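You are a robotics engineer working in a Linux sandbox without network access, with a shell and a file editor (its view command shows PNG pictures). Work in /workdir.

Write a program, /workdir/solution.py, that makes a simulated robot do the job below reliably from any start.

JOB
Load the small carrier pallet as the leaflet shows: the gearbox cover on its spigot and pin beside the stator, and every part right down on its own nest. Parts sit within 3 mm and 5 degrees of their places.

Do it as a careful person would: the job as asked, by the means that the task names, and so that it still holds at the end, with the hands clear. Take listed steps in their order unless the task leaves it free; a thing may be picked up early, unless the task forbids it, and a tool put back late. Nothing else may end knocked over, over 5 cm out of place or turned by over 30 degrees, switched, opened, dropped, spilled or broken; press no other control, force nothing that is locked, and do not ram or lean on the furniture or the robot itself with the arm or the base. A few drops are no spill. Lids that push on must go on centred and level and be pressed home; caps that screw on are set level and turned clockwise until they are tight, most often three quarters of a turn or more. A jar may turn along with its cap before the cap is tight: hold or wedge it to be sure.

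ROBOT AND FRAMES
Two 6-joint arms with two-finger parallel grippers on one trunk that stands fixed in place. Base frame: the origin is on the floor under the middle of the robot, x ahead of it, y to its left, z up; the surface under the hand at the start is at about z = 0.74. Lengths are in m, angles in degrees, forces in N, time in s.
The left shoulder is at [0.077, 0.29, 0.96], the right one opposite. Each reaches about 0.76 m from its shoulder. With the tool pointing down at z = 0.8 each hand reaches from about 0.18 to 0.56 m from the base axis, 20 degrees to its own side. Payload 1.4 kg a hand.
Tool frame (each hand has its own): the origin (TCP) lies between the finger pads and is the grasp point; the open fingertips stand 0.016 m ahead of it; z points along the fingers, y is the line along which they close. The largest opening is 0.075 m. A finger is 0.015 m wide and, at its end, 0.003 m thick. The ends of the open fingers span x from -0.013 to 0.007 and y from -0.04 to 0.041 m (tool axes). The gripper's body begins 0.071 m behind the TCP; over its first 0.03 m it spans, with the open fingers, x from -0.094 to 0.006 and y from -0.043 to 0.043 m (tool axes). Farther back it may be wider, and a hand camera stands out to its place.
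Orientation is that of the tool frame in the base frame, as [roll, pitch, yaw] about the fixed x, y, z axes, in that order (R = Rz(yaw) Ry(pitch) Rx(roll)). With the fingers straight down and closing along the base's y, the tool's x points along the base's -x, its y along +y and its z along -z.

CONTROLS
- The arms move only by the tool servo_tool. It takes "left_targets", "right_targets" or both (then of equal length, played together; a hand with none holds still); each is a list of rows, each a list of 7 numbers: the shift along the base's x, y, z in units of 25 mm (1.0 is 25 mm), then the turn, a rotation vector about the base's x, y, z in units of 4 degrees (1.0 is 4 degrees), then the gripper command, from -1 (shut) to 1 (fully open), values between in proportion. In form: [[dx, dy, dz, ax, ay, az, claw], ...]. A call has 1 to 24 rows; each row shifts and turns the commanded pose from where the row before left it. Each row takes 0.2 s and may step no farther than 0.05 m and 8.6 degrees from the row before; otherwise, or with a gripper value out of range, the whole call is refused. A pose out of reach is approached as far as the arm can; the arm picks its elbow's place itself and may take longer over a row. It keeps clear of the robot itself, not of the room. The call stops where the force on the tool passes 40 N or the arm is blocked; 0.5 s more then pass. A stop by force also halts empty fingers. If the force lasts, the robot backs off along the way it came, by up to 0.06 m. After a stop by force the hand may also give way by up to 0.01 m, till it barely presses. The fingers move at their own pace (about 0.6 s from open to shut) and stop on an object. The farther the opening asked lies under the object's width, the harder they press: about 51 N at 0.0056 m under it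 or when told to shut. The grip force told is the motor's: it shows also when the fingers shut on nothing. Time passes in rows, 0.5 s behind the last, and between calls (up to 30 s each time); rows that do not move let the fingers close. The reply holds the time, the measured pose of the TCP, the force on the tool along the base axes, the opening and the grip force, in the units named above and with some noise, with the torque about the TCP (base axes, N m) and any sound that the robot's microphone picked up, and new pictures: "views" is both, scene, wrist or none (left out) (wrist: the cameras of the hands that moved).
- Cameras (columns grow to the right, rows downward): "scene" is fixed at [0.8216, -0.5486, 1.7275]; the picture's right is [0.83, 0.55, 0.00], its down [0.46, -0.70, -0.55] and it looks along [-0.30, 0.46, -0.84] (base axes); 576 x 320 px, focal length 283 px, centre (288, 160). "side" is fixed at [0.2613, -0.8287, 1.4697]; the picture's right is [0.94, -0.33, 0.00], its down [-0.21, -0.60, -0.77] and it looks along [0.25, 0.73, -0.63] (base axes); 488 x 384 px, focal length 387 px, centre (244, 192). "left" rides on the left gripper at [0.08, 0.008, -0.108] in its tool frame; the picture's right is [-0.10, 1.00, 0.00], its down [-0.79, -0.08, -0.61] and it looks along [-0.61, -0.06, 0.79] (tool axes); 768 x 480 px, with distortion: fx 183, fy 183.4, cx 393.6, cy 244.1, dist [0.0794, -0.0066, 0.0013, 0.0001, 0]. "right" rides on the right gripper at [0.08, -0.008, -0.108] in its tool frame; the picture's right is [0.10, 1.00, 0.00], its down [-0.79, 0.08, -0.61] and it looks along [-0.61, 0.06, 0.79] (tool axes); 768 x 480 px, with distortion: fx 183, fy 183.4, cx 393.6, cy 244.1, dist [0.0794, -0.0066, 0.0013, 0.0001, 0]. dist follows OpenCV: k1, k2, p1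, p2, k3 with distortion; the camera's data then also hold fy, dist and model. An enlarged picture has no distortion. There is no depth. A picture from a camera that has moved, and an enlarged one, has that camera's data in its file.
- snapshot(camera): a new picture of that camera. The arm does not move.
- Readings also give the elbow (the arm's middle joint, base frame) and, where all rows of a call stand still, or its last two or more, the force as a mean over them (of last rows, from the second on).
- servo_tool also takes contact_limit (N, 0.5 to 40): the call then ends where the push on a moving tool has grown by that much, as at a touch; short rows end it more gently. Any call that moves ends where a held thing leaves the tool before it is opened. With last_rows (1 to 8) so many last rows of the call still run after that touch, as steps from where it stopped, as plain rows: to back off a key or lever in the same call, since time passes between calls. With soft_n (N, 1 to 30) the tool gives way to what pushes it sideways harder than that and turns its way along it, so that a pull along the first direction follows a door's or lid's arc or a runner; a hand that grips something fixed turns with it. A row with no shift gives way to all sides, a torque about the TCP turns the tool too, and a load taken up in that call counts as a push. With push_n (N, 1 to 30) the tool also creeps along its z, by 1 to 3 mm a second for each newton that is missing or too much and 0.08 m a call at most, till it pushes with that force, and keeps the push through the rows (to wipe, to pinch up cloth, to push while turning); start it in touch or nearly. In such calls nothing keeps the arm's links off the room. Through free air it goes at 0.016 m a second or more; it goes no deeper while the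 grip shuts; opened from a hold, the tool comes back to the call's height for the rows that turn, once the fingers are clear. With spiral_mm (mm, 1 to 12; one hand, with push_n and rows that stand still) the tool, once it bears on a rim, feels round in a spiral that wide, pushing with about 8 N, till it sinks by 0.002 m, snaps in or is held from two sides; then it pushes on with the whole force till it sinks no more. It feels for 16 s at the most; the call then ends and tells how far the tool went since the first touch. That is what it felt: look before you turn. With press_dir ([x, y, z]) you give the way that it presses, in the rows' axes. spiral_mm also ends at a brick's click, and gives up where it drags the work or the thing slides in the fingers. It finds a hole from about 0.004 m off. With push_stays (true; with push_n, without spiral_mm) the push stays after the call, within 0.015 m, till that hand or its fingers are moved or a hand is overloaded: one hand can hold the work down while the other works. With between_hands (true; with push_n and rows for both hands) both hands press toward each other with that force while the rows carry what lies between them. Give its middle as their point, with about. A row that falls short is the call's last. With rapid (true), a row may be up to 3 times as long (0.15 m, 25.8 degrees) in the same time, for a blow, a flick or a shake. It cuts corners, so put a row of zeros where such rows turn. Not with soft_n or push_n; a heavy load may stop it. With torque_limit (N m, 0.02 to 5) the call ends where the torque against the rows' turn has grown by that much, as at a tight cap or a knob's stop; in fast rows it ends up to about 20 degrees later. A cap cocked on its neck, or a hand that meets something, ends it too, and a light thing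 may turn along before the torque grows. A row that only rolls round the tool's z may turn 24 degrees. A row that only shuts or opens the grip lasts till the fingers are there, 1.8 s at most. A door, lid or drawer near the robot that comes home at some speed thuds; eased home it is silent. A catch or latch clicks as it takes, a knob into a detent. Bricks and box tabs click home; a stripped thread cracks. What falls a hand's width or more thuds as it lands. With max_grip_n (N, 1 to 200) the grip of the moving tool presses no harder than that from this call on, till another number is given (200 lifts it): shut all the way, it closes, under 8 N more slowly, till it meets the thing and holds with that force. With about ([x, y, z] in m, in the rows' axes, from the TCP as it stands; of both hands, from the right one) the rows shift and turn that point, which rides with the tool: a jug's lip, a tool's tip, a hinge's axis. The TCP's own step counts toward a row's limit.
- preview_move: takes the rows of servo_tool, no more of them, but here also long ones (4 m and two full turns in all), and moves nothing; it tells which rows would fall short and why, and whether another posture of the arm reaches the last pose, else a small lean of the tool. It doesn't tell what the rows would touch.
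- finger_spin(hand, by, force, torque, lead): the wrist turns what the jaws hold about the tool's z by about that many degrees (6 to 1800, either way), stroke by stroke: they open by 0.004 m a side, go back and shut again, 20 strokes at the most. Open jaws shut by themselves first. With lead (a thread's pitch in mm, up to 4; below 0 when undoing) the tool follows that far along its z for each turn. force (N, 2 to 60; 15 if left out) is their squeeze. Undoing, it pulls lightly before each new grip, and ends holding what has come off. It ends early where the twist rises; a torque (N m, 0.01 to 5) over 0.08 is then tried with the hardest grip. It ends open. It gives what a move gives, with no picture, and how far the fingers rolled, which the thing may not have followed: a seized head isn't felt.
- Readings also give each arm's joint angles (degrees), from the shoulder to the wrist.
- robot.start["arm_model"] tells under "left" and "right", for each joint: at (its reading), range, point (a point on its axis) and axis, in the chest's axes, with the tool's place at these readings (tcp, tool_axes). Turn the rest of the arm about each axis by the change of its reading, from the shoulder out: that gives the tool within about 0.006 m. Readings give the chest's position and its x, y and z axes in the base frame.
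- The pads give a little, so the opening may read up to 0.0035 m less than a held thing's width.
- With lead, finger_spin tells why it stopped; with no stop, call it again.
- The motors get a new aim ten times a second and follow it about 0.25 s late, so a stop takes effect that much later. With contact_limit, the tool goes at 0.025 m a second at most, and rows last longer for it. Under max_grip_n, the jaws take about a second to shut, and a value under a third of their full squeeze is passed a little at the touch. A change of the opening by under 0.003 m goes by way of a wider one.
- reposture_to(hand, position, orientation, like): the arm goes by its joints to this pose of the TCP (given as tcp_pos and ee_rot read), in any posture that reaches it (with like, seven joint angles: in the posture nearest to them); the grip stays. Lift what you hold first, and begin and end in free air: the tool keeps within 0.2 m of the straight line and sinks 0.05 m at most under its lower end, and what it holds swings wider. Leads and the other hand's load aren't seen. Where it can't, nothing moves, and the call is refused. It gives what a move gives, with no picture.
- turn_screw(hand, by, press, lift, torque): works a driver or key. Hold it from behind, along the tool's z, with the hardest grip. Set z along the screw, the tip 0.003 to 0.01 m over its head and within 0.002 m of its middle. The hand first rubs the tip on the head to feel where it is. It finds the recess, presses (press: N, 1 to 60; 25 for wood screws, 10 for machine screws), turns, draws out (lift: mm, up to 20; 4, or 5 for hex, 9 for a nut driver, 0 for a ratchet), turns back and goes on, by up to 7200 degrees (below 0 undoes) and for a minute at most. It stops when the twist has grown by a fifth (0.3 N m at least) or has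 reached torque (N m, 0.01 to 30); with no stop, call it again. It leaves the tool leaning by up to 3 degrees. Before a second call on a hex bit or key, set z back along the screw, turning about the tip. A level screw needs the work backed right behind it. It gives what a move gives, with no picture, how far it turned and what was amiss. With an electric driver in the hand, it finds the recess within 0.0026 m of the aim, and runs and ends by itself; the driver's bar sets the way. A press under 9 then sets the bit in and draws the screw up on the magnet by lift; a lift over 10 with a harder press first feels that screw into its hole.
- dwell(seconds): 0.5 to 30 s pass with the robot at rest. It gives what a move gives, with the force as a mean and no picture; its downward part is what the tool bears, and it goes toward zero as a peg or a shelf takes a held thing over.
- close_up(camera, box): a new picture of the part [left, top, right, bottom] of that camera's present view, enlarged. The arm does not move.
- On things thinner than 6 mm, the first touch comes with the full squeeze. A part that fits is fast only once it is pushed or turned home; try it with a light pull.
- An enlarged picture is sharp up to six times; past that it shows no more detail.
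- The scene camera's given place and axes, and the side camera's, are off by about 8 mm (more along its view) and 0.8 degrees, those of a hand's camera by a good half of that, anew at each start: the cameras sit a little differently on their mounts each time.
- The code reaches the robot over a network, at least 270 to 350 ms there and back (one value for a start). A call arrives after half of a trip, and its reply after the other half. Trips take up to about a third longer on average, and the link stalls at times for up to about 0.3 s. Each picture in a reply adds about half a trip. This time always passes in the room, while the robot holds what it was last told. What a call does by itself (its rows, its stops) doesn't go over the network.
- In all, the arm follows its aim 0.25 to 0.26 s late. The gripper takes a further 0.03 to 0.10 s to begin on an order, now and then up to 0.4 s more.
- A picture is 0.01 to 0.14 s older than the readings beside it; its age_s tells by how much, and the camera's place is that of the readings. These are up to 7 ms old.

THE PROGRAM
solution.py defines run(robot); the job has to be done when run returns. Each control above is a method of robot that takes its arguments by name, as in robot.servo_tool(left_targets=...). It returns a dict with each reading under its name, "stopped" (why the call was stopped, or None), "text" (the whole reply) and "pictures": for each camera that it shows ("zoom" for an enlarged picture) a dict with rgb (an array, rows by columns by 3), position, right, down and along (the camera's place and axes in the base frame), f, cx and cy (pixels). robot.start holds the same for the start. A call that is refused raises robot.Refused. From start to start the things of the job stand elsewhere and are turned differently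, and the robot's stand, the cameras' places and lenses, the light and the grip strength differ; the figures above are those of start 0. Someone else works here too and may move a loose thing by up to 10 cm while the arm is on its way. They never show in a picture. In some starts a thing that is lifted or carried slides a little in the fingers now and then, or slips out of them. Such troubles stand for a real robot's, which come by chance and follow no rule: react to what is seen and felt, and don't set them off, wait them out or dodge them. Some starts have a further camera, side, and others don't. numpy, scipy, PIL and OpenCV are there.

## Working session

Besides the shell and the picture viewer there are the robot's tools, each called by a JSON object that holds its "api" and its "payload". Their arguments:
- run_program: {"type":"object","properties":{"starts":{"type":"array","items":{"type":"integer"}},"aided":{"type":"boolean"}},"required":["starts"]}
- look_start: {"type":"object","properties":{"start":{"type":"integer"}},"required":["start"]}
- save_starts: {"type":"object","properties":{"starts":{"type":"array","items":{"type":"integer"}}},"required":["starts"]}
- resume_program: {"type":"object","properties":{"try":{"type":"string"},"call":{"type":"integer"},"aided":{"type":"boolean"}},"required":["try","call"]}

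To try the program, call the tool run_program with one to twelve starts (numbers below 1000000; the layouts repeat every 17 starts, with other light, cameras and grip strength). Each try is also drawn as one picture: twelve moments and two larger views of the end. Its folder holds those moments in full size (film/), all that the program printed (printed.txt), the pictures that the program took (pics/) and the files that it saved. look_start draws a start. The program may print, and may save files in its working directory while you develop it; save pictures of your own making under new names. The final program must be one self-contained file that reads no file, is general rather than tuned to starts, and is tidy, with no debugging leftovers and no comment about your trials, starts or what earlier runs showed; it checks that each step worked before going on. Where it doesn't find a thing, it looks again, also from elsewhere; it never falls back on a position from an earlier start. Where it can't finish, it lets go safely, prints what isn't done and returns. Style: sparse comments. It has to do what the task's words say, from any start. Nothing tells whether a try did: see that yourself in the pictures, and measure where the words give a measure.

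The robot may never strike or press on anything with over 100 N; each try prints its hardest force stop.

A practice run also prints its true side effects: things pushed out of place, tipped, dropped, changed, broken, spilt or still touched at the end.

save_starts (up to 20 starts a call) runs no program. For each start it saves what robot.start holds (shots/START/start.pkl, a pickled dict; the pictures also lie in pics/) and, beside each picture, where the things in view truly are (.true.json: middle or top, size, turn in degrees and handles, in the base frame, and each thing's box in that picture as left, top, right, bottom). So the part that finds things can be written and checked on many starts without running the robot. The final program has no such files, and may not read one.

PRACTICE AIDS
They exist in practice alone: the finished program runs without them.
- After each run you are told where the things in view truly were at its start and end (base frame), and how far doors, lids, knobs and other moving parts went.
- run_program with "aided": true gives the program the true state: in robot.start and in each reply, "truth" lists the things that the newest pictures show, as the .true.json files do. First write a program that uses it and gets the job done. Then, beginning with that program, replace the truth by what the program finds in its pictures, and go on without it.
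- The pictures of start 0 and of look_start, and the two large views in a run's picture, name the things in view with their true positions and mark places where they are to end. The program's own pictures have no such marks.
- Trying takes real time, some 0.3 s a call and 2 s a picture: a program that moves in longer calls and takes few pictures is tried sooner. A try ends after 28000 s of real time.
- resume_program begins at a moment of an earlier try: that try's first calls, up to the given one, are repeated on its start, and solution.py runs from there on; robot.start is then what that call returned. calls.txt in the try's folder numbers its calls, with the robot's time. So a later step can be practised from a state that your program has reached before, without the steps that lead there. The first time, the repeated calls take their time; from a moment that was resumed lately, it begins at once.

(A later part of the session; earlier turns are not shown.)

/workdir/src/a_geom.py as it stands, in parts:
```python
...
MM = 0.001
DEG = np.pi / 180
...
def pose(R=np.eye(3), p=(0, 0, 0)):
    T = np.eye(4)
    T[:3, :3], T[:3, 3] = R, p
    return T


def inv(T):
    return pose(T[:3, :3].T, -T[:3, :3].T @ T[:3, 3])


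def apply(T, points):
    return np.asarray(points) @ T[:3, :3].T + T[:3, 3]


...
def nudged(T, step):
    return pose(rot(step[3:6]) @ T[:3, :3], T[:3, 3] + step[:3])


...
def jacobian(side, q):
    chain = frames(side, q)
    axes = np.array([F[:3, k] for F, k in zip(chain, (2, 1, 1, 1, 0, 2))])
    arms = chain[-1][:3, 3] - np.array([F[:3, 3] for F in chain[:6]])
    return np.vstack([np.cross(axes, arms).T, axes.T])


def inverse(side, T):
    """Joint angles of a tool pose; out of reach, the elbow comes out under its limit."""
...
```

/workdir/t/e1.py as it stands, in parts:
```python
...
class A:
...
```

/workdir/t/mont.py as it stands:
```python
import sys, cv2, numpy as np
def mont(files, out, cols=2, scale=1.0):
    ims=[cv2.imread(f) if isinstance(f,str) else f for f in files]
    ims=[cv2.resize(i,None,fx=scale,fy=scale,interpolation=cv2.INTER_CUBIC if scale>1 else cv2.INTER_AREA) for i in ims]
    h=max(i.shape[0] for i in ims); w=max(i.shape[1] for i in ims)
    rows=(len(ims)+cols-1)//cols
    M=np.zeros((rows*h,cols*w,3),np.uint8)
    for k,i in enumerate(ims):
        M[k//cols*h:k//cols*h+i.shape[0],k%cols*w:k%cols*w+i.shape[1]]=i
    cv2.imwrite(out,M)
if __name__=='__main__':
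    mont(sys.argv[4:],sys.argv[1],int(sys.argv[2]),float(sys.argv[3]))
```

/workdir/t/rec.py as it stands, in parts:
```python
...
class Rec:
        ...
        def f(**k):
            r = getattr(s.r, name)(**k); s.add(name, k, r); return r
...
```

```bash
cd /workdir; cat > t/lib.py <<'E'
import pickle,glob,sys,time
for _f in sorted(glob.glob('/workdir/src/*.py')): exec(compile(open(_f).read(),_f,'exec'))
np.set_printoptions(precision=3,suppress=True,linewidth=170)
sys.path.insert(0,'/workdir/t')
from mont import mont
def read(r,side): return pose(Rotation.from_euler('xyz',r[side+'_ee_rot'],degrees=True).as_matrix(),r[side+'_tcp_pos'])
def load(run): return pickle.load(open(f'/workdir/runs/{run}/log.pkl','rb'))
def dec(p):
    p=dict(p);p['rgb']=np.ascontiguousarray(cv2.imdecode(np.frombuffer(p['jpg'],np.uint8),1)[...,::-1]);return p
def shots(run):
    out=[];last=None
    for i,(name,k,r,note) in enumerate(load(run)):
        if 'clock' in r: last=r
        for c,p in r['pictures'].items():
            out.append(dict(i=i,cam=k.get('camera',c),zoom=c=='zoom',pic=p,r=last,note=note,run=run,truth=r.get('truth')))
    return out
E
cat > t/an1.py <<'E'
exec(open('/workdir/t/lib.py').read())
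for run in('005_start0','005_start5','005_start11'):
  for side in('right','left'):
    E=[];TAU=[];DQ=[];prev=None;small=[]
    for name,k,r,note in load(run):
        if name!='servo_tool' or note[0]!=side: continue
        q=inverse(side,read(r,side));qc=inverse(side,note[1])
        if prev is not None and abs(qc-q).max()<5*DEG:
            E.append((qc-q)/DEG);TAU.append(-jacobian(side,q).T@np.r_[r[side+'_force'],r[side+'_moment']]);DQ.append((q-prev)/DEG);small.append(len(k[side+'_targets'])<3)
        prev=q
    E=np.array(E);TAU=np.array(TAU);DQ=np.array(DQ);small=np.array(small)
    print(run,side)
    fits=[np.polyfit(E[:,j],TAU[:,j],1) for j in range(6)]
    print(' kp/deg',np.array([f[0] for f in fits]),'off',np.array([f[1] for f in fits]),'res deg',np.array([np.std(TAU[:,j]-np.polyval(fits[j],E[:,j]))/fits[j][0] for j in range(6)]))
    for nm,m in(('small',small),('big',~small)):
      print(' ',nm,'lag+',np.array([E[m&(DQ[:,j]>0.25),j].mean() for j in range(6)]).round(2),'lag-',np.array([E[m&(DQ[:,j]<-0.25),j].mean() for j in range(6)]).round(2),'sd',np.array([E[m&(DQ[:,j]>0.25),j].std() for j in range(6)]).round(2))
im=np.full((600,900,3),255,np.uint8)
for j in range(6):
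    ox,oy=j%3*300+150,j//3*300+150
    for g in(-2,-1,0,1,2):
        cv2.line(im,(ox+g*60,oy-140),(ox+g*60,oy+140),(200,200,200));cv2.line(im,(ox-140,oy+g*60),(ox+140,oy+g*60),(200,200,200))
    for e,d in zip(E[small,j],DQ[small,j]): cv2.circle(im,(int(ox+(e+d)*60),int(oy-d*60)),2,(0,0,200),-1)
cv2.imwrite('/workdir/t/a.png',im)
S=[s for s in shots('005_start5') if s['zoom']]
mont([dec(s['pic'])['rgb'][...,::-1] for s in S[0:42:5]],'/workdir/t/b.png',3,0.6)
E
python3 t/an1.py
```

```text
005_start0 right
 kp/deg [ 0.509 -0.389  1.319 -0.439  0.007  0.139] off [-0.306 -0.392 -0.832 -0.38   0.045 -0.054] res deg [ 0.79  -2.069  0.844 -2.788 20.363  1.261]
  small lag+ [0.75 0.17 0.91 0.05 1.07 1.35] lag- [ 0.27 -1.25 -0.04 -1.04 -0.9  -0.39] sd [0.38 0.6  1.04 0.82 0.   0.08]
  big lag+ [0.63 0.82 0.58 0.62 1.41 1.14] lag- [ 0.12 -1.03 -0.41 -0.62 -1.08 -0.56] sd [0.29 0.97 1.11 0.71 0.42 0.16]
005_start0 left
 kp/deg [ 0.699 -0.241  1.705 -0.613  0.041  0.07 ] off [-0.085  0.024  0.689  0.196 -0.021 -0.012] res deg [ 0.566 -3.902  0.565 -2.109  3.737  2.674]
  small lag+ [0.63 1.67 0.05 0.95 1.3  1.3 ] lag- [-0.07 -0.29 -1.01 -0.34 -0.97 -0.75] sd [0.11 0.26 0.75 0.6  0.12 0.12]
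  big lag+ [0.43 2.06 0.01 1.51 0.97 1.28] lag- [-0.18 -0.79 -1.75 -0.67 -0.9  -0.53] sd [0.21 0.34 0.97 0.4  0.69 0.14]
005_start5 right
 kp/deg [ 0.671 -0.281  1.584 -0.33   0.001  0.111] off [ 0.094 -0.07   0.351 -0.06   0.004  0.032] res deg [  0.585  -2.963   0.667  -3.777 112.694   1.589]
  small lag+ [0.09 0.88 0.35 1.55 1.07 0.6 ] lag- [-0.59 -1.44 -1.18 -0.66 -0.92 -1.08] sd [0.29 0.18 0.52 0.53 0.19 0.3 ]
  big lag+ [ 0.16  1.4  -0.08  1.31  0.85  0.58] lag- [-0.4  -1.28 -1.47  0.21 -0.95 -1.15] sd [0.24 0.35 1.05 0.63 0.33 0.19]
005_start5 left
 kp/deg [ 0.487 -0.305  0.925 -0.022  0.012  0.121] off [-0.136 -0.844 -2.012 -1.078  0.016 -0.027] res deg [  0.809  -2.976   1.818 -67.233  10.517   1.612]
  small lag+ [0.8  0.38 1.8  0.33 1.19 0.74] lag- [ 0.05 -2.6   0.59   nan -1.18 -0.66] sd [0.25 0.58 0.74 0.71 0.21 0.62]
  big lag+ [0.67 0.57 1.23 0.28 1.   1.13] lag- [-0.21 -1.75  0.36 -0.88 -1.22 -0.64] sd [0.22 0.38 1.04 0.49 0.74 0.36]
005_start11 right
 kp/deg [ 0.558 -0.29   1.722 -0.39   0.022  0.125] off [-0.001  0.117  1.064  0.209  0.02  -0.004] res deg [ 0.853 -3.218  0.503 -3.321  6.627  1.403]
  small lag+ [0.37 1.22 0.16 1.74 1.11 0.87] lag- [-0.31 -0.65   nan -0.82 -1.29 -0.55] sd [0.22 0.   0.47 0.53 0.15 0.17]
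  big lag+ [ 0.2   1.69 -0.45  1.59  1.09  0.77] lag- [-0.18 -1.02 -2.02  0.37 -1.09 -0.64] sd [0.17 0.35 1.07 0.71 0.25 0.16]
005_start11 left
 kp/deg [ 0.535 -0.3    1.482 -0.221  0.043  0.111] off [-0.059 -0.299 -0.953 -0.518  0.005 -0.004] res deg [ 0.566 -2.826  0.804 -6.062  2.589  1.384]
  small lag+ [0.38 0.73 1.17 0.16 1.16 0.95] lag- [-0.29 -1.05  0.18 -0.41 -1.04 -1.01] sd [0.09 0.66 0.13 0.82 0.16 0.19]
  big lag+ [0.41 1.1  0.79 0.81 0.99 1.06] lag- [-0.2  -1.36 -0.84 -0.6  -1.17 -1.  ] sd [0.09 0.35 0.88 0.49 0.74 0.24]/workdir/t/an1.py:16: RuntimeWarning: Mean of empty slice.
  print(' ',nm,'lag+',np.array([E[m&(DQ[:,j]>0.25),j].mean() for j in range(6)]).round(2),'lag-',np.array([E[m&(DQ[:,j]<-0.25),j].mean() for j in range(6)]).round(2),'sd',np.array([E[m&(DQ[:,j]>0.25),j].std() for j in range(6)]).round(2))
numpy/_core/_methods.py:144: RuntimeWarning: invalid value encountered in scalar divide
  ret = ret.dtype.type(ret / rcount)
```

View /workdir/t/a.png

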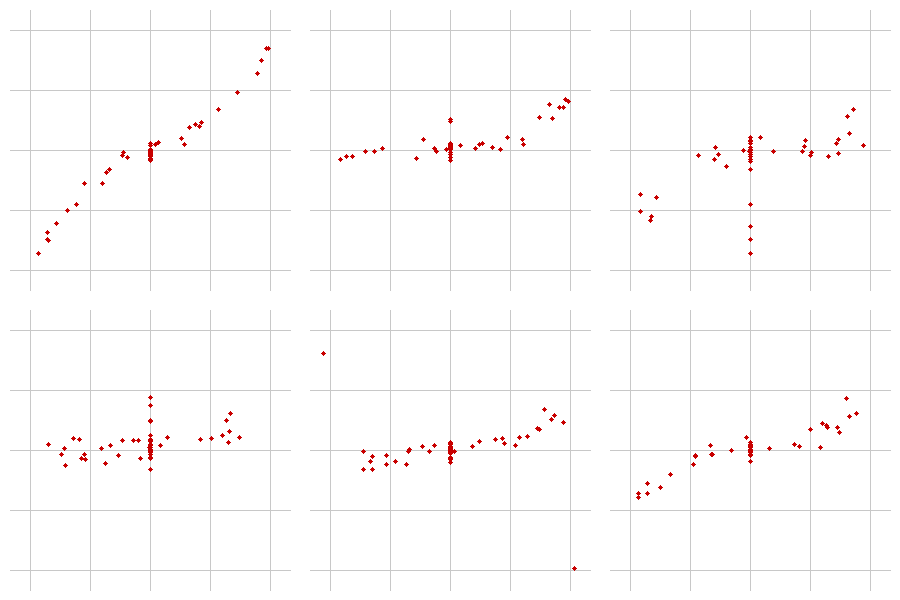

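View /workdir/t/b.png

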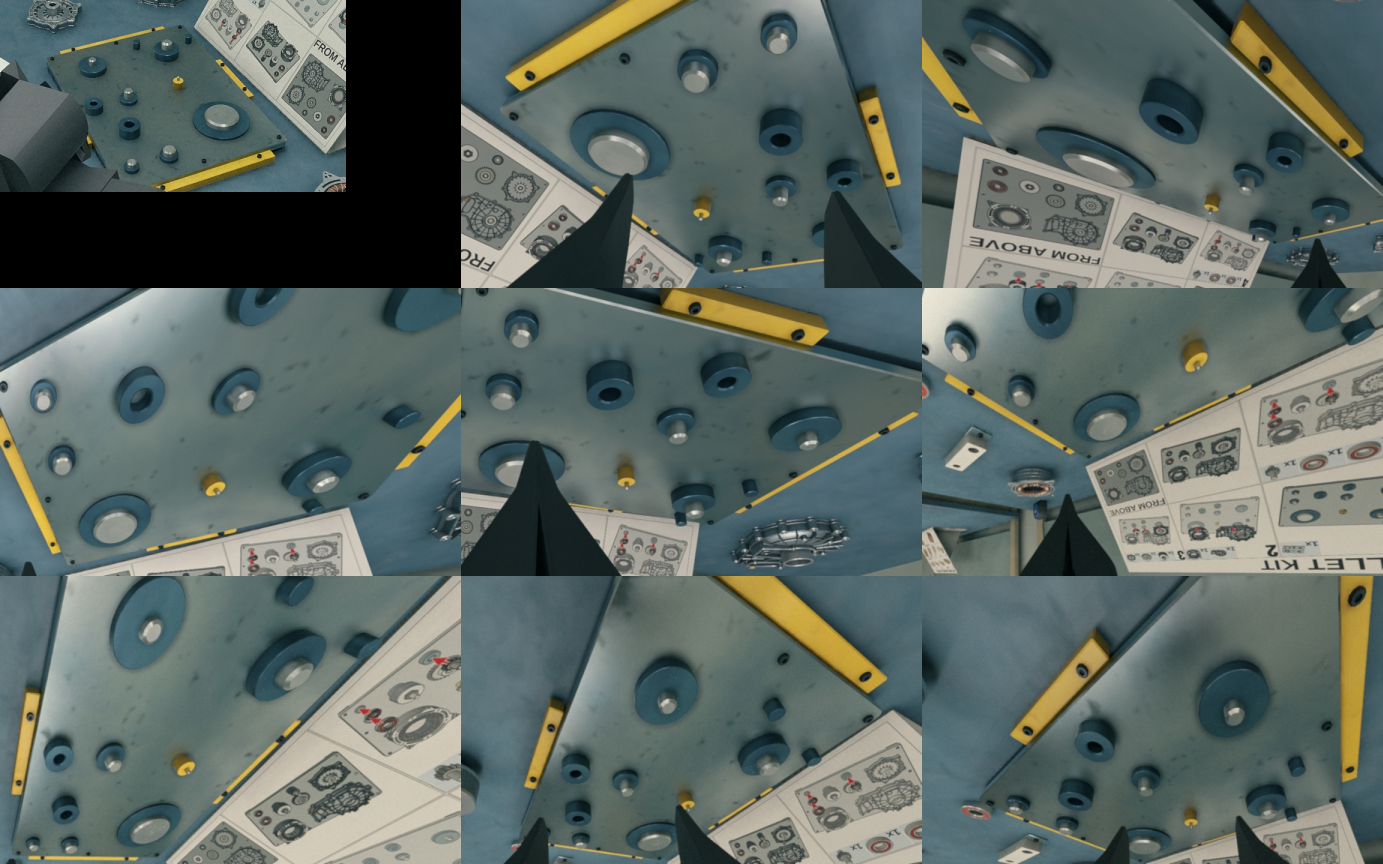

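```bash
cd /workdir; cat > t/an1.py <<'E'
exec(open('/workdir/t/lib.py').read())
np.set_printoptions(precision=2,floatmode='fixed',sign=' ')
for run in('005_start5',):
  for side in('left',):
    prev=None;n=0
    for name,k,r,note in load(run):
        if name!='servo_tool' or note[0]!=side: continue
        q=inverse(side,read(r,side));qc=inverse(side,note[1])
        if prev is not None and n<34:
            print(len(k[side+'_targets']),(qc-q)/DEG,-jacobian(side,q).T@np.r_[r[side+'_force'],r[side+'_moment']],((q-prev)/DEG).round(1).tolist(), r['text'].split('clock')[0][:60], r['text'].split('chest axes')[1].split('\n')[1:]);n+=1
        prev=q
E
python3 t/an1.py
```

```text
18 [-0.34  0.75 -0.69 -1.00  1.07  0.92] [-0.41 -1.02 -2.77 -1.89  0.24  0.18] [-80.0, 16.9, -5.0, -18.2, 7.4, 24.4]  []
1 [-0.03 -0.03  0.10 -0.12  0.12 -0.04] [-0.57 -0.13 -0.68 -0.52  0.27 -0.05] [0.0, 0.0, -0.1, 0.1, -0.1, 0.0]  []
8 [-0.04  1.06 -0.71  0.04 -1.32 -0.77] [-0.08 -0.86 -3.13 -2.45 -0.04 -0.11] [-22.4, 13.2, -17.5, -0.1, -7.3, -30.3]  []
1 [-0.02  0.10 -0.09  0.09 -0.06  0.07] [-0.06 -0.78 -1.55 -1.03  0.03 -0.03] [0.0, -0.1, 0.1, -0.1, 0.1, -0.1]  []
8 [ 0.70 -1.30  2.18 -2.44  1.38  0.92] [ 0.21  0.71  2.39  1.46 -0.08  0.07] [19.8, -36.4, 39.5, -17.7, 7.5, 16.7]  []
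1 [ 0.15 -0.07  0.01 -0.06 -0.07 -0.14] [ 0.05 -0.44 -0.86 -0.39  0.02 -0.00] [-0.1, 0.1, -0.0, 0.1, 0.1, 0.1]  []
12 [-0.32  0.88  0.68 -0.02 -1.13 -0.65] [-1.07 -2.54 -3.76 -3.62  0.24 -0.24] [-8.1, 64.5, -90.7, 22.2, -10.2, -16.0]  []
1 [-0.07  0.00  0.11 -0.10 -0.14 -0.06] [ 0.50 -2.15 -2.79 -2.50 -0.13 -0.01] [0.1, -0.0, -0.1, 0.1, 0.1, 0.1]  []
10 [ 0.05 -2.69 -0.04  0.42  1.14  0.70] [ 0.08 -1.60 -0.66  0.30  0.08  0.01] [19.4, -15.4, 19.3, 17.9, 14.1, 36.8]  []
1 [ 0.15 -0.03 -0.10  0.11  0.15  0.04] [ 0.22 -1.71 -2.35 -1.71 -0.05  0.15] [-0.1, 0.0, 0.1, -0.1, -0.2, -0.0]  []
12 [-0.23  0.93  1.86  0.28 -1.07 -0.82] [-0.40  0.29 -0.32 -0.52  0.09 -0.19] [-14.3, 0.5, 2.0, 9.9, -9.4, -79.2]  []
1 [-0.05  0.05  0.01  0.09 -0.12  0.16] [ 0.15 -1.16 -1.93 -1.46  0.11 -0.28] [0.0, -0.1, -0.0, -0.1, 0.1, -0.2]  []
6 [ 0.08 -1.97  1.74 -1.84 -1.42 -0.34] [ 0.60  0.88  2.90  2.05 -0.21  0.24] [0.2, -24.7, 38.8, -23.2, -22.1, -6.8]  []
1 [ 0.07 -0.12  0.13 -0.08  0.05 -0.00] [-0.02 -0.67 -1.14 -0.64 -0.04 -0.14] [-0.1, 0.1, -0.1, 0.1, -0.1, 0.0]  []
1 [-0.27 -0.01 -0.12  0.76 -1.36 -0.34] [-0.55 -0.71 -1.63 -0.99  0.08 -0.18] [-0.1, -0.0, 0.0, 0.7, -0.1, 0.0]  []
1 [ 0.07 -0.30  0.35 -0.10 -0.35  0.66] [ 0.04 -0.33 -0.53 -0.23 -0.10  0.02] [0.1, 0.0, 0.0, 0.1, 0.0, 0.1]  []
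1 [-0.37  0.41  0.91 -1.46 -0.66  1.15] [-0.15  0.16 -0.21 -0.30  0.02 -0.01] [-0.3, 0.0, 0.0, -0.0, -0.0, 0.6]  []
1 [ 0.86  1.10 -0.96  1.00  1.37  1.05] [-0.33 -1.26 -2.74 -1.69  0.06 -0.16] [1.0, 0.9, -0.9, 0.3, 0.4, 0.6]  []
1 [ 0.74  0.76  0.84  0.14  0.89 -0.07] [ 0.05 -0.26 -1.37 -1.08 -0.01 -0.13] [0.1, -0.1, 0.0, 0.2, 0.3, 0.1]  []
1 [-0.30 -1.49  1.32  0.81 -1.14  1.14] [-0.09  0.79  2.64  2.07  0.00  0.39] [-0.8, -0.1, 0.3, 0.2, -0.2, 0.2]  []
1 [-0.12  0.48 -0.57 -1.07 -1.25 -0.72] [-0.70 -1.02 -2.08 -1.33  0.12 -0.29] [-0.7, 0.1, -0.0, -0.1, -0.1, -1.0]  []
1 [-0.09 -1.67 -0.69  0.62  0.07 -0.47] [-0.21 -1.57 -1.57 -0.46  0.07 -0.14] [-1.6, -0.1, -0.9, 0.7, 0.0, -1.0]  []
1 [ 0.09  0.19  0.08 -1.33 -0.23  1.40] [-0.24  0.25  0.40  0.17  0.10  0.07] [0.0, -0.0, -0.1, 0.2, -0.0, 0.1]  []
1 [-0.40  0.14  1.23 -0.87  0.79 -0.32] [-0.16  0.91  1.80  1.07  0.26  0.11] [-0.1, -0.1, 0.5, -0.2, 0.1, 0.3]  []
1 [ 0.84 -0.66  0.27 -0.65  1.44  1.41] [ 0.04 -0.51 -0.26  0.15  0.03  0.13] [0.3, 0.1, -0.1, 0.1, 0.0, 0.2]  []
1 [ 0.52  1.41  0.85  0.84  1.32 -0.86] [ 0.74  0.50 -0.19 -0.44 -0.16 -0.11] [0.0, 0.5, 0.1, 0.5, 0.3, -0.1]  []
1 [ 0.43 -0.62  0.15 -1.48  0.93 -0.43] [ 0.34 -0.56 -0.36 -0.05 -0.07 -0.06] [1.5, 0.2, -0.2, 0.2, 0.4, -0.2]  []
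1 [ 0.66 -1.07 -0.62 -0.41 -0.81 -0.94] [ 0.49 -0.94 -0.92 -0.31 -0.30 -0.13] [0.1, -0.1, 0.0, -0.0, -0.2, -0.9]  []
11 [-0.46 -1.57  1.42 -1.52  0.87  0.79] [-0.41  0.60  2.30  1.43  0.25  0.08] [-5.4, -22.2, 33.8, -35.2, 13.4, 47.1]  []
1 [ 0.00 -0.06  0.01  0.01  0.20  0.00] [-0.05 -0.22 -0.40 -0.22  0.06 -0.06] [-0.0, 0.1, -0.0, -0.0, -0.2, -0.0]  []
9 [ 0.62  0.54 -0.36  0.76  1.12  1.15] [ 0.58 -1.55 -3.18 -2.09 -0.13  0.34] [5.4, 22.6, -44.5, 38.7, 18.9, 47.3]  []
1 [ 0.15  0.04  0.01 -0.02  0.04 -0.14] [ 0.07 -1.36 -2.35 -1.43  0.00  0.13] [-0.1, -0.0, -0.0, 0.0, -0.0, 0.1]  []
13 [ 0.66  1.01 -0.47 -1.61 -1.29 -0.70] [ 0.15 -1.42 -3.43 -2.77 -0.14 -0.26] [12.3, 17.8, -9.2, -20.5, -20.7, -54.9]  []
1 [ 0.26  0.15  0.01 -0.01 -0.13  0.03] [-0.32 -1.48 -2.46 -1.68  0.07 -0.17] [-0.3, -0.1, -0.0, 0.0, 0.1, -0.0]  []
```

```bash
cd /workdir; cat > t/an1.py <<'E'
exec(open('/workdir/t/lib.py').read())
for run in('005_start0','005_start5','005_start11'):
  for side in('right','left'):
    prev=None;A=[];b=[];A2=[];b2=[]
    for name,k,r,note in load(run):
        if name!='servo_tool' or note[0]!=side: continue
        q=inverse(side,read(r,side));qc=inverse(side,note[1])
        cur=(q,qc-q,np.array(r[side+'_force']),np.array(r[side+'_moment']))
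        if prev is not None and abs(q-prev[0]).max()<3*DEG:
            M=-np.linalg.inv(jacobian(side,q).T)*(cur[1]-prev[1])
            A.append(M[:3]);b.append(cur[2]-prev[2]);A2.append(M[3:]);b2.append(cur[3]-prev[3])
        prev=cur
    for A_,b_ in((A,b),(A2,b2)):
        A_=np.vstack(A_);b_=np.hstack(b_);x=np.linalg.lstsq(A_,b_,rcond=None)[0];print(run,side,x,(A_@x-b_).reshape(-1,3).std(0),b_.reshape(-1,3).std(0))
E
python3 t/an1.py
```

```text
005_start0 right [31.453 17.005 -2.279  7.932  6.578  5.642] [4.282 2.698 2.793] [4.823 3.248 2.731]
005_start0 right [-2.108 -1.052  0.105  2.679  3.95   3.654] [0.057 0.047 0.045] [0.104 0.09  0.099]
005_start0 left [36.24  28.357 29.978  2.799  4.607  2.174] [2.202 1.898 1.824] [5.921 4.589 3.044]
005_start0 left [-1.866 -0.414 -0.049  2.267  4.027  2.218] [0.054 0.059 0.051] [0.103 0.12  0.088]
005_start5 right [37.493 34.199 27.677  1.309  5.836  3.124] [2.074 0.971 1.29 ] [5.235 3.671 2.735]
005_start5 right [ 0.218 -0.189 -0.463  2.754  3.188  2.731] [0.043 0.054 0.051] [0.101 0.111 0.074]
005_start5 left [31.369 43.109 30.463  2.363 14.761  1.514] [2.185 1.444 1.204] [5.746 3.512 2.06 ]
005_start5 left [-5.907 -0.414  0.058  2.573  4.57   3.622] [0.057 0.044 0.032] [0.099 0.109 0.095]
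005_start11 right [19.156 32.433 33.74   4.794  4.73   0.184] [1.72  0.878 1.046] [6.107 4.401 3.062]
005_start11 right [-2.774 -0.403 -0.149  2.844  4.066  2.581] [0.039 0.054 0.053] [0.124 0.124 0.08 ]
005_start11 left [42.947 35.489 19.332 -4.052  3.049  0.671] [2.431 1.747 1.8  ] [6.742 4.004 2.465]
005_start11 left [-4.802 -0.044 -0.764  2.86   4.142  3.637] [0.047 0.059 0.047] [0.105 0.12  0.103]
```

```bash
cd /workdir; cat > t/an2.py <<'E'
exec(open('/workdir/t/lib.py').read())
def cam(p): 
    U,_,V=np.linalg.svd(np.c_[p['right'],p['down'],p['along']]);return pose(U@V,p['position'])
def ortho(p,T,c,z,half=(0.22,0.18),res=0.0005):
    ys,xs=np.meshgrid(np.arange(half[0],-half[0],-res),np.arange(half[1],-half[1],-res))
    P=apply(inv(T),np.stack([xs+c[0],ys+c[1],np.full_like(xs,z)],-1))
    im=cv2.remap(p['rgb'],(P[...,0]/P[...,2]*p['f']+p['cx']-.5).astype('f4'),(P[...,1]/P[...,2]*p['f']+p['cy']-.5).astype('f4'),cv2.INTER_CUBIC)[...,::-1].copy()
    return im
S=[s for s in shots('005_start0') if s['zoom']]
p=dec(S[0]['pic'])
a=ortho(p,cam(p),(0.57,0.05),0.758)
mont([a,cv2.resize(dec(S[1]['pic'])['rgb'][...,::-1],None,fx=1.8,fy=1.8,interpolation=cv2.INTER_CUBIC)],'/workdir/t/a.png',2,1)
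E
python3 t/an2.py
```

```text
(no output)
```

View /workdir/t/a.png

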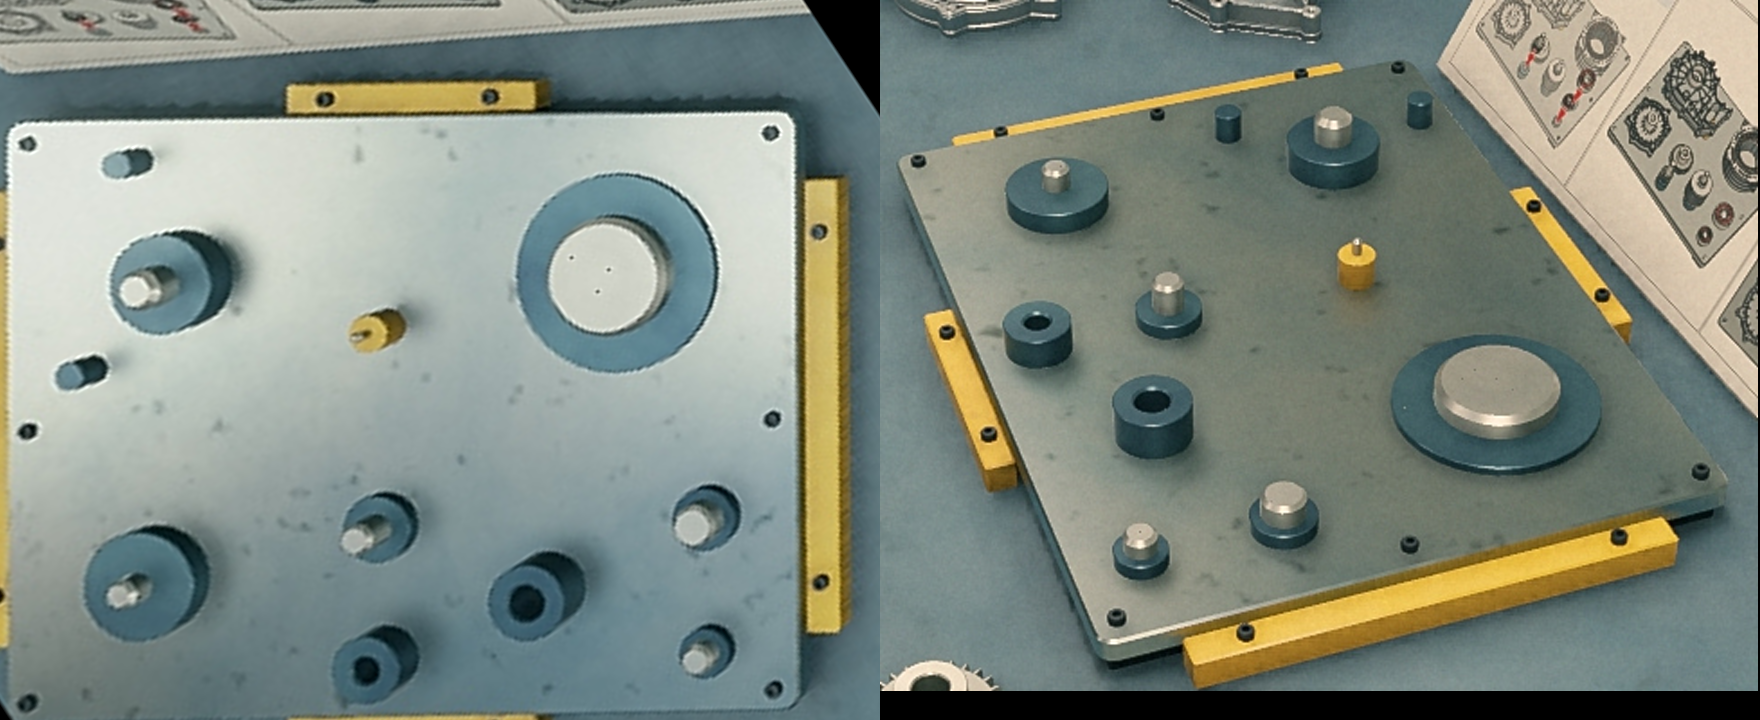

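```bash
cd /workdir; cat >> t/lib.py <<'E'
def cam(p): 
    U,_,V=np.linalg.svd(np.c_[p['right'],p['down'],p['along']]);return pose(U@V,p['position'])
def ortho(p,T,c,z,half=(0.22,0.18),res=0.0005):
    ys,xs=np.meshgrid(np.arange(half[0],-half[0],-res),np.arange(half[1],-half[1],-res))
    P=apply(inv(T),np.stack([xs+c[0],ys+c[1],np.full_like(xs,z)],-1))
    im=cv2.remap(p['rgb'],(P[...,0]/P[...,2]*p['f']+p['cx']-.5).astype('f4'),(P[...,1]/P[...,2]*p['f']+p['cy']-.5).astype('f4'),cv2.INTER_CUBIC)[...,::-1].copy()
    return im
E
cat > t/an2.py <<'E'
exec(open('/workdir/t/lib.py').read())
from scipy.optimize import least_squares
S=[s for s in shots('005_start0') if s['zoom']]
p0,p1=S[0]['pic'],S[1]['pic']
F=dict(b1=(27,703,918,159),b2=(27,431,1157,113),b3=(26,145,1398,66),b4=(770,133,1701,469),b5=(771,419,1410,542),b6=(772,689,1117,615),
cs=(137,289,1333,116),cb=(162,284,1333,141),ss=(121,595,1055,167),sb=(141,586,1057,188),gs=(354,540,1168,280),gb=(378,528,1168,310),pc=(366,671,1037,322),rc=(527,602,1152,401),
ws=(694,524,1285,493),wb=(705,518,1284,516),ns=(694,657,1140,532),nb=(704,653,1141,551),ts=(603,277,1497,379),tb=(616,273,1497,400),ps=(354,338,1357,241),pb=(369,333,1357,254),A=(117,165,1420,98),B=(70,375,1228,111),
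r1=(838,178,1677,540),r2=(835,633,1197,661),r3=(805,180,1661,518),r4=(805,634,1185,637),rb1=(819,232,1619,535),rb2=(820,582,1246,630),fb1=(324,99,1534,205),fb2=(490,97,1602,293),f1=(286,85,1529,188))
X=np.array(list(F.values()),float)
W=np.c_[0.57+0.18-X[:,1]*.0005,0.05+0.22-X[:,0]*.0005,np.full(len(X),0.758)]
P=apply(inv(cam(p0)),W);n0=P[:,:2]/P[:,2:];n1=(np.c_[X[:,2]-880,X[:,3]]/1.8-[p1['cx'],p1['cy']])/p1['f']
B=np.array([[-135,180],[0,180],[135,180],[135,-180],[0,-180],[-135,-180]])*MM
O=np.array([0.57,0.05,0.74])
def res(x):
    Q=x[12:].reshape(-1,3);o=[]
    for T,n in((nudged(cam(p0),x[:6]),n0),(nudged(cam(p1),x[6:12]),n1)):
        P=apply(inv(T),Q+O);o.append(((P[:,:2]/P[:,2:]-n)*1000).ravel())
    return np.r_[np.hstack(o),(Q[:6,:2]-B).ravel()*1000,(Q[:6,2]-Q[:6,2].mean())*3000,(Q[6,2]-0.053)*3000,x[:12]*20]
x=least_squares(res,np.r_[np.zeros(12),(W-O).ravel()]).x
print(x[:12])
for k,q in zip(F,x[12:].reshape(-1,3)): print(k,(q*1000).round(1),end='; ')
E
python3 t/an2.py
```

```text
[-0.     0.002 -0.008 -0.009 -0.015 -0.013 -0.002 -0.005  0.01   0.     0.006 -0.009]
b1 [-134.4  180.1   27. ]; b2 [ -1.5 180.   27. ]; b3 [135.6 179.9  27. ]; b4 [ 136.  -180.3   27. ]; b5 [  -1.6 -179.9   27. ]; b6 [-134.1 -179.7   27. ]; cs [ 70.3 106.9  53. ]; cb [ 69.8 105.7  38.6]; ss [-75.4 118.8  47.7]; sb [-75.4 118.6  35.2]; gs [-50.9   8.4  47.8]; gb [-51.4   8.8  29.6]; pc [-116.     8.    40.1]; rc [-83.5 -70.3  43.2]; ws [ -48.1 -149.4   43. ]; wb [ -49.  -149.2   30.2]; ns [-112.9 -147.2   38.8]; nb [-113.8 -148.5   30. ]; ts [  70.1 -105.6   40.1]; tb [  70.  -106.4   28.6]; ps [44.9  7.9 47.5]; pb [45.   6.3 40.1]; A [127.2 126.3  39.8]; B [ 27.2 148.6  40.2]; r1 [ 112.2 -208.4   15.9]; r2 [-109.  -207.9   19.1]; r3 [ 111.8 -192.7   16.1]; r4 [-109.3 -193.2   19.2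]; rb1 [  86.9 -201.4   21.1]; rb2 [ -84.2 -200.5   20.7]; fb1 [155.6  40.1  20.5]; fb2 [155.4 -41.2  21.3]; f1 [162.5  61.5  15.9]; 
```

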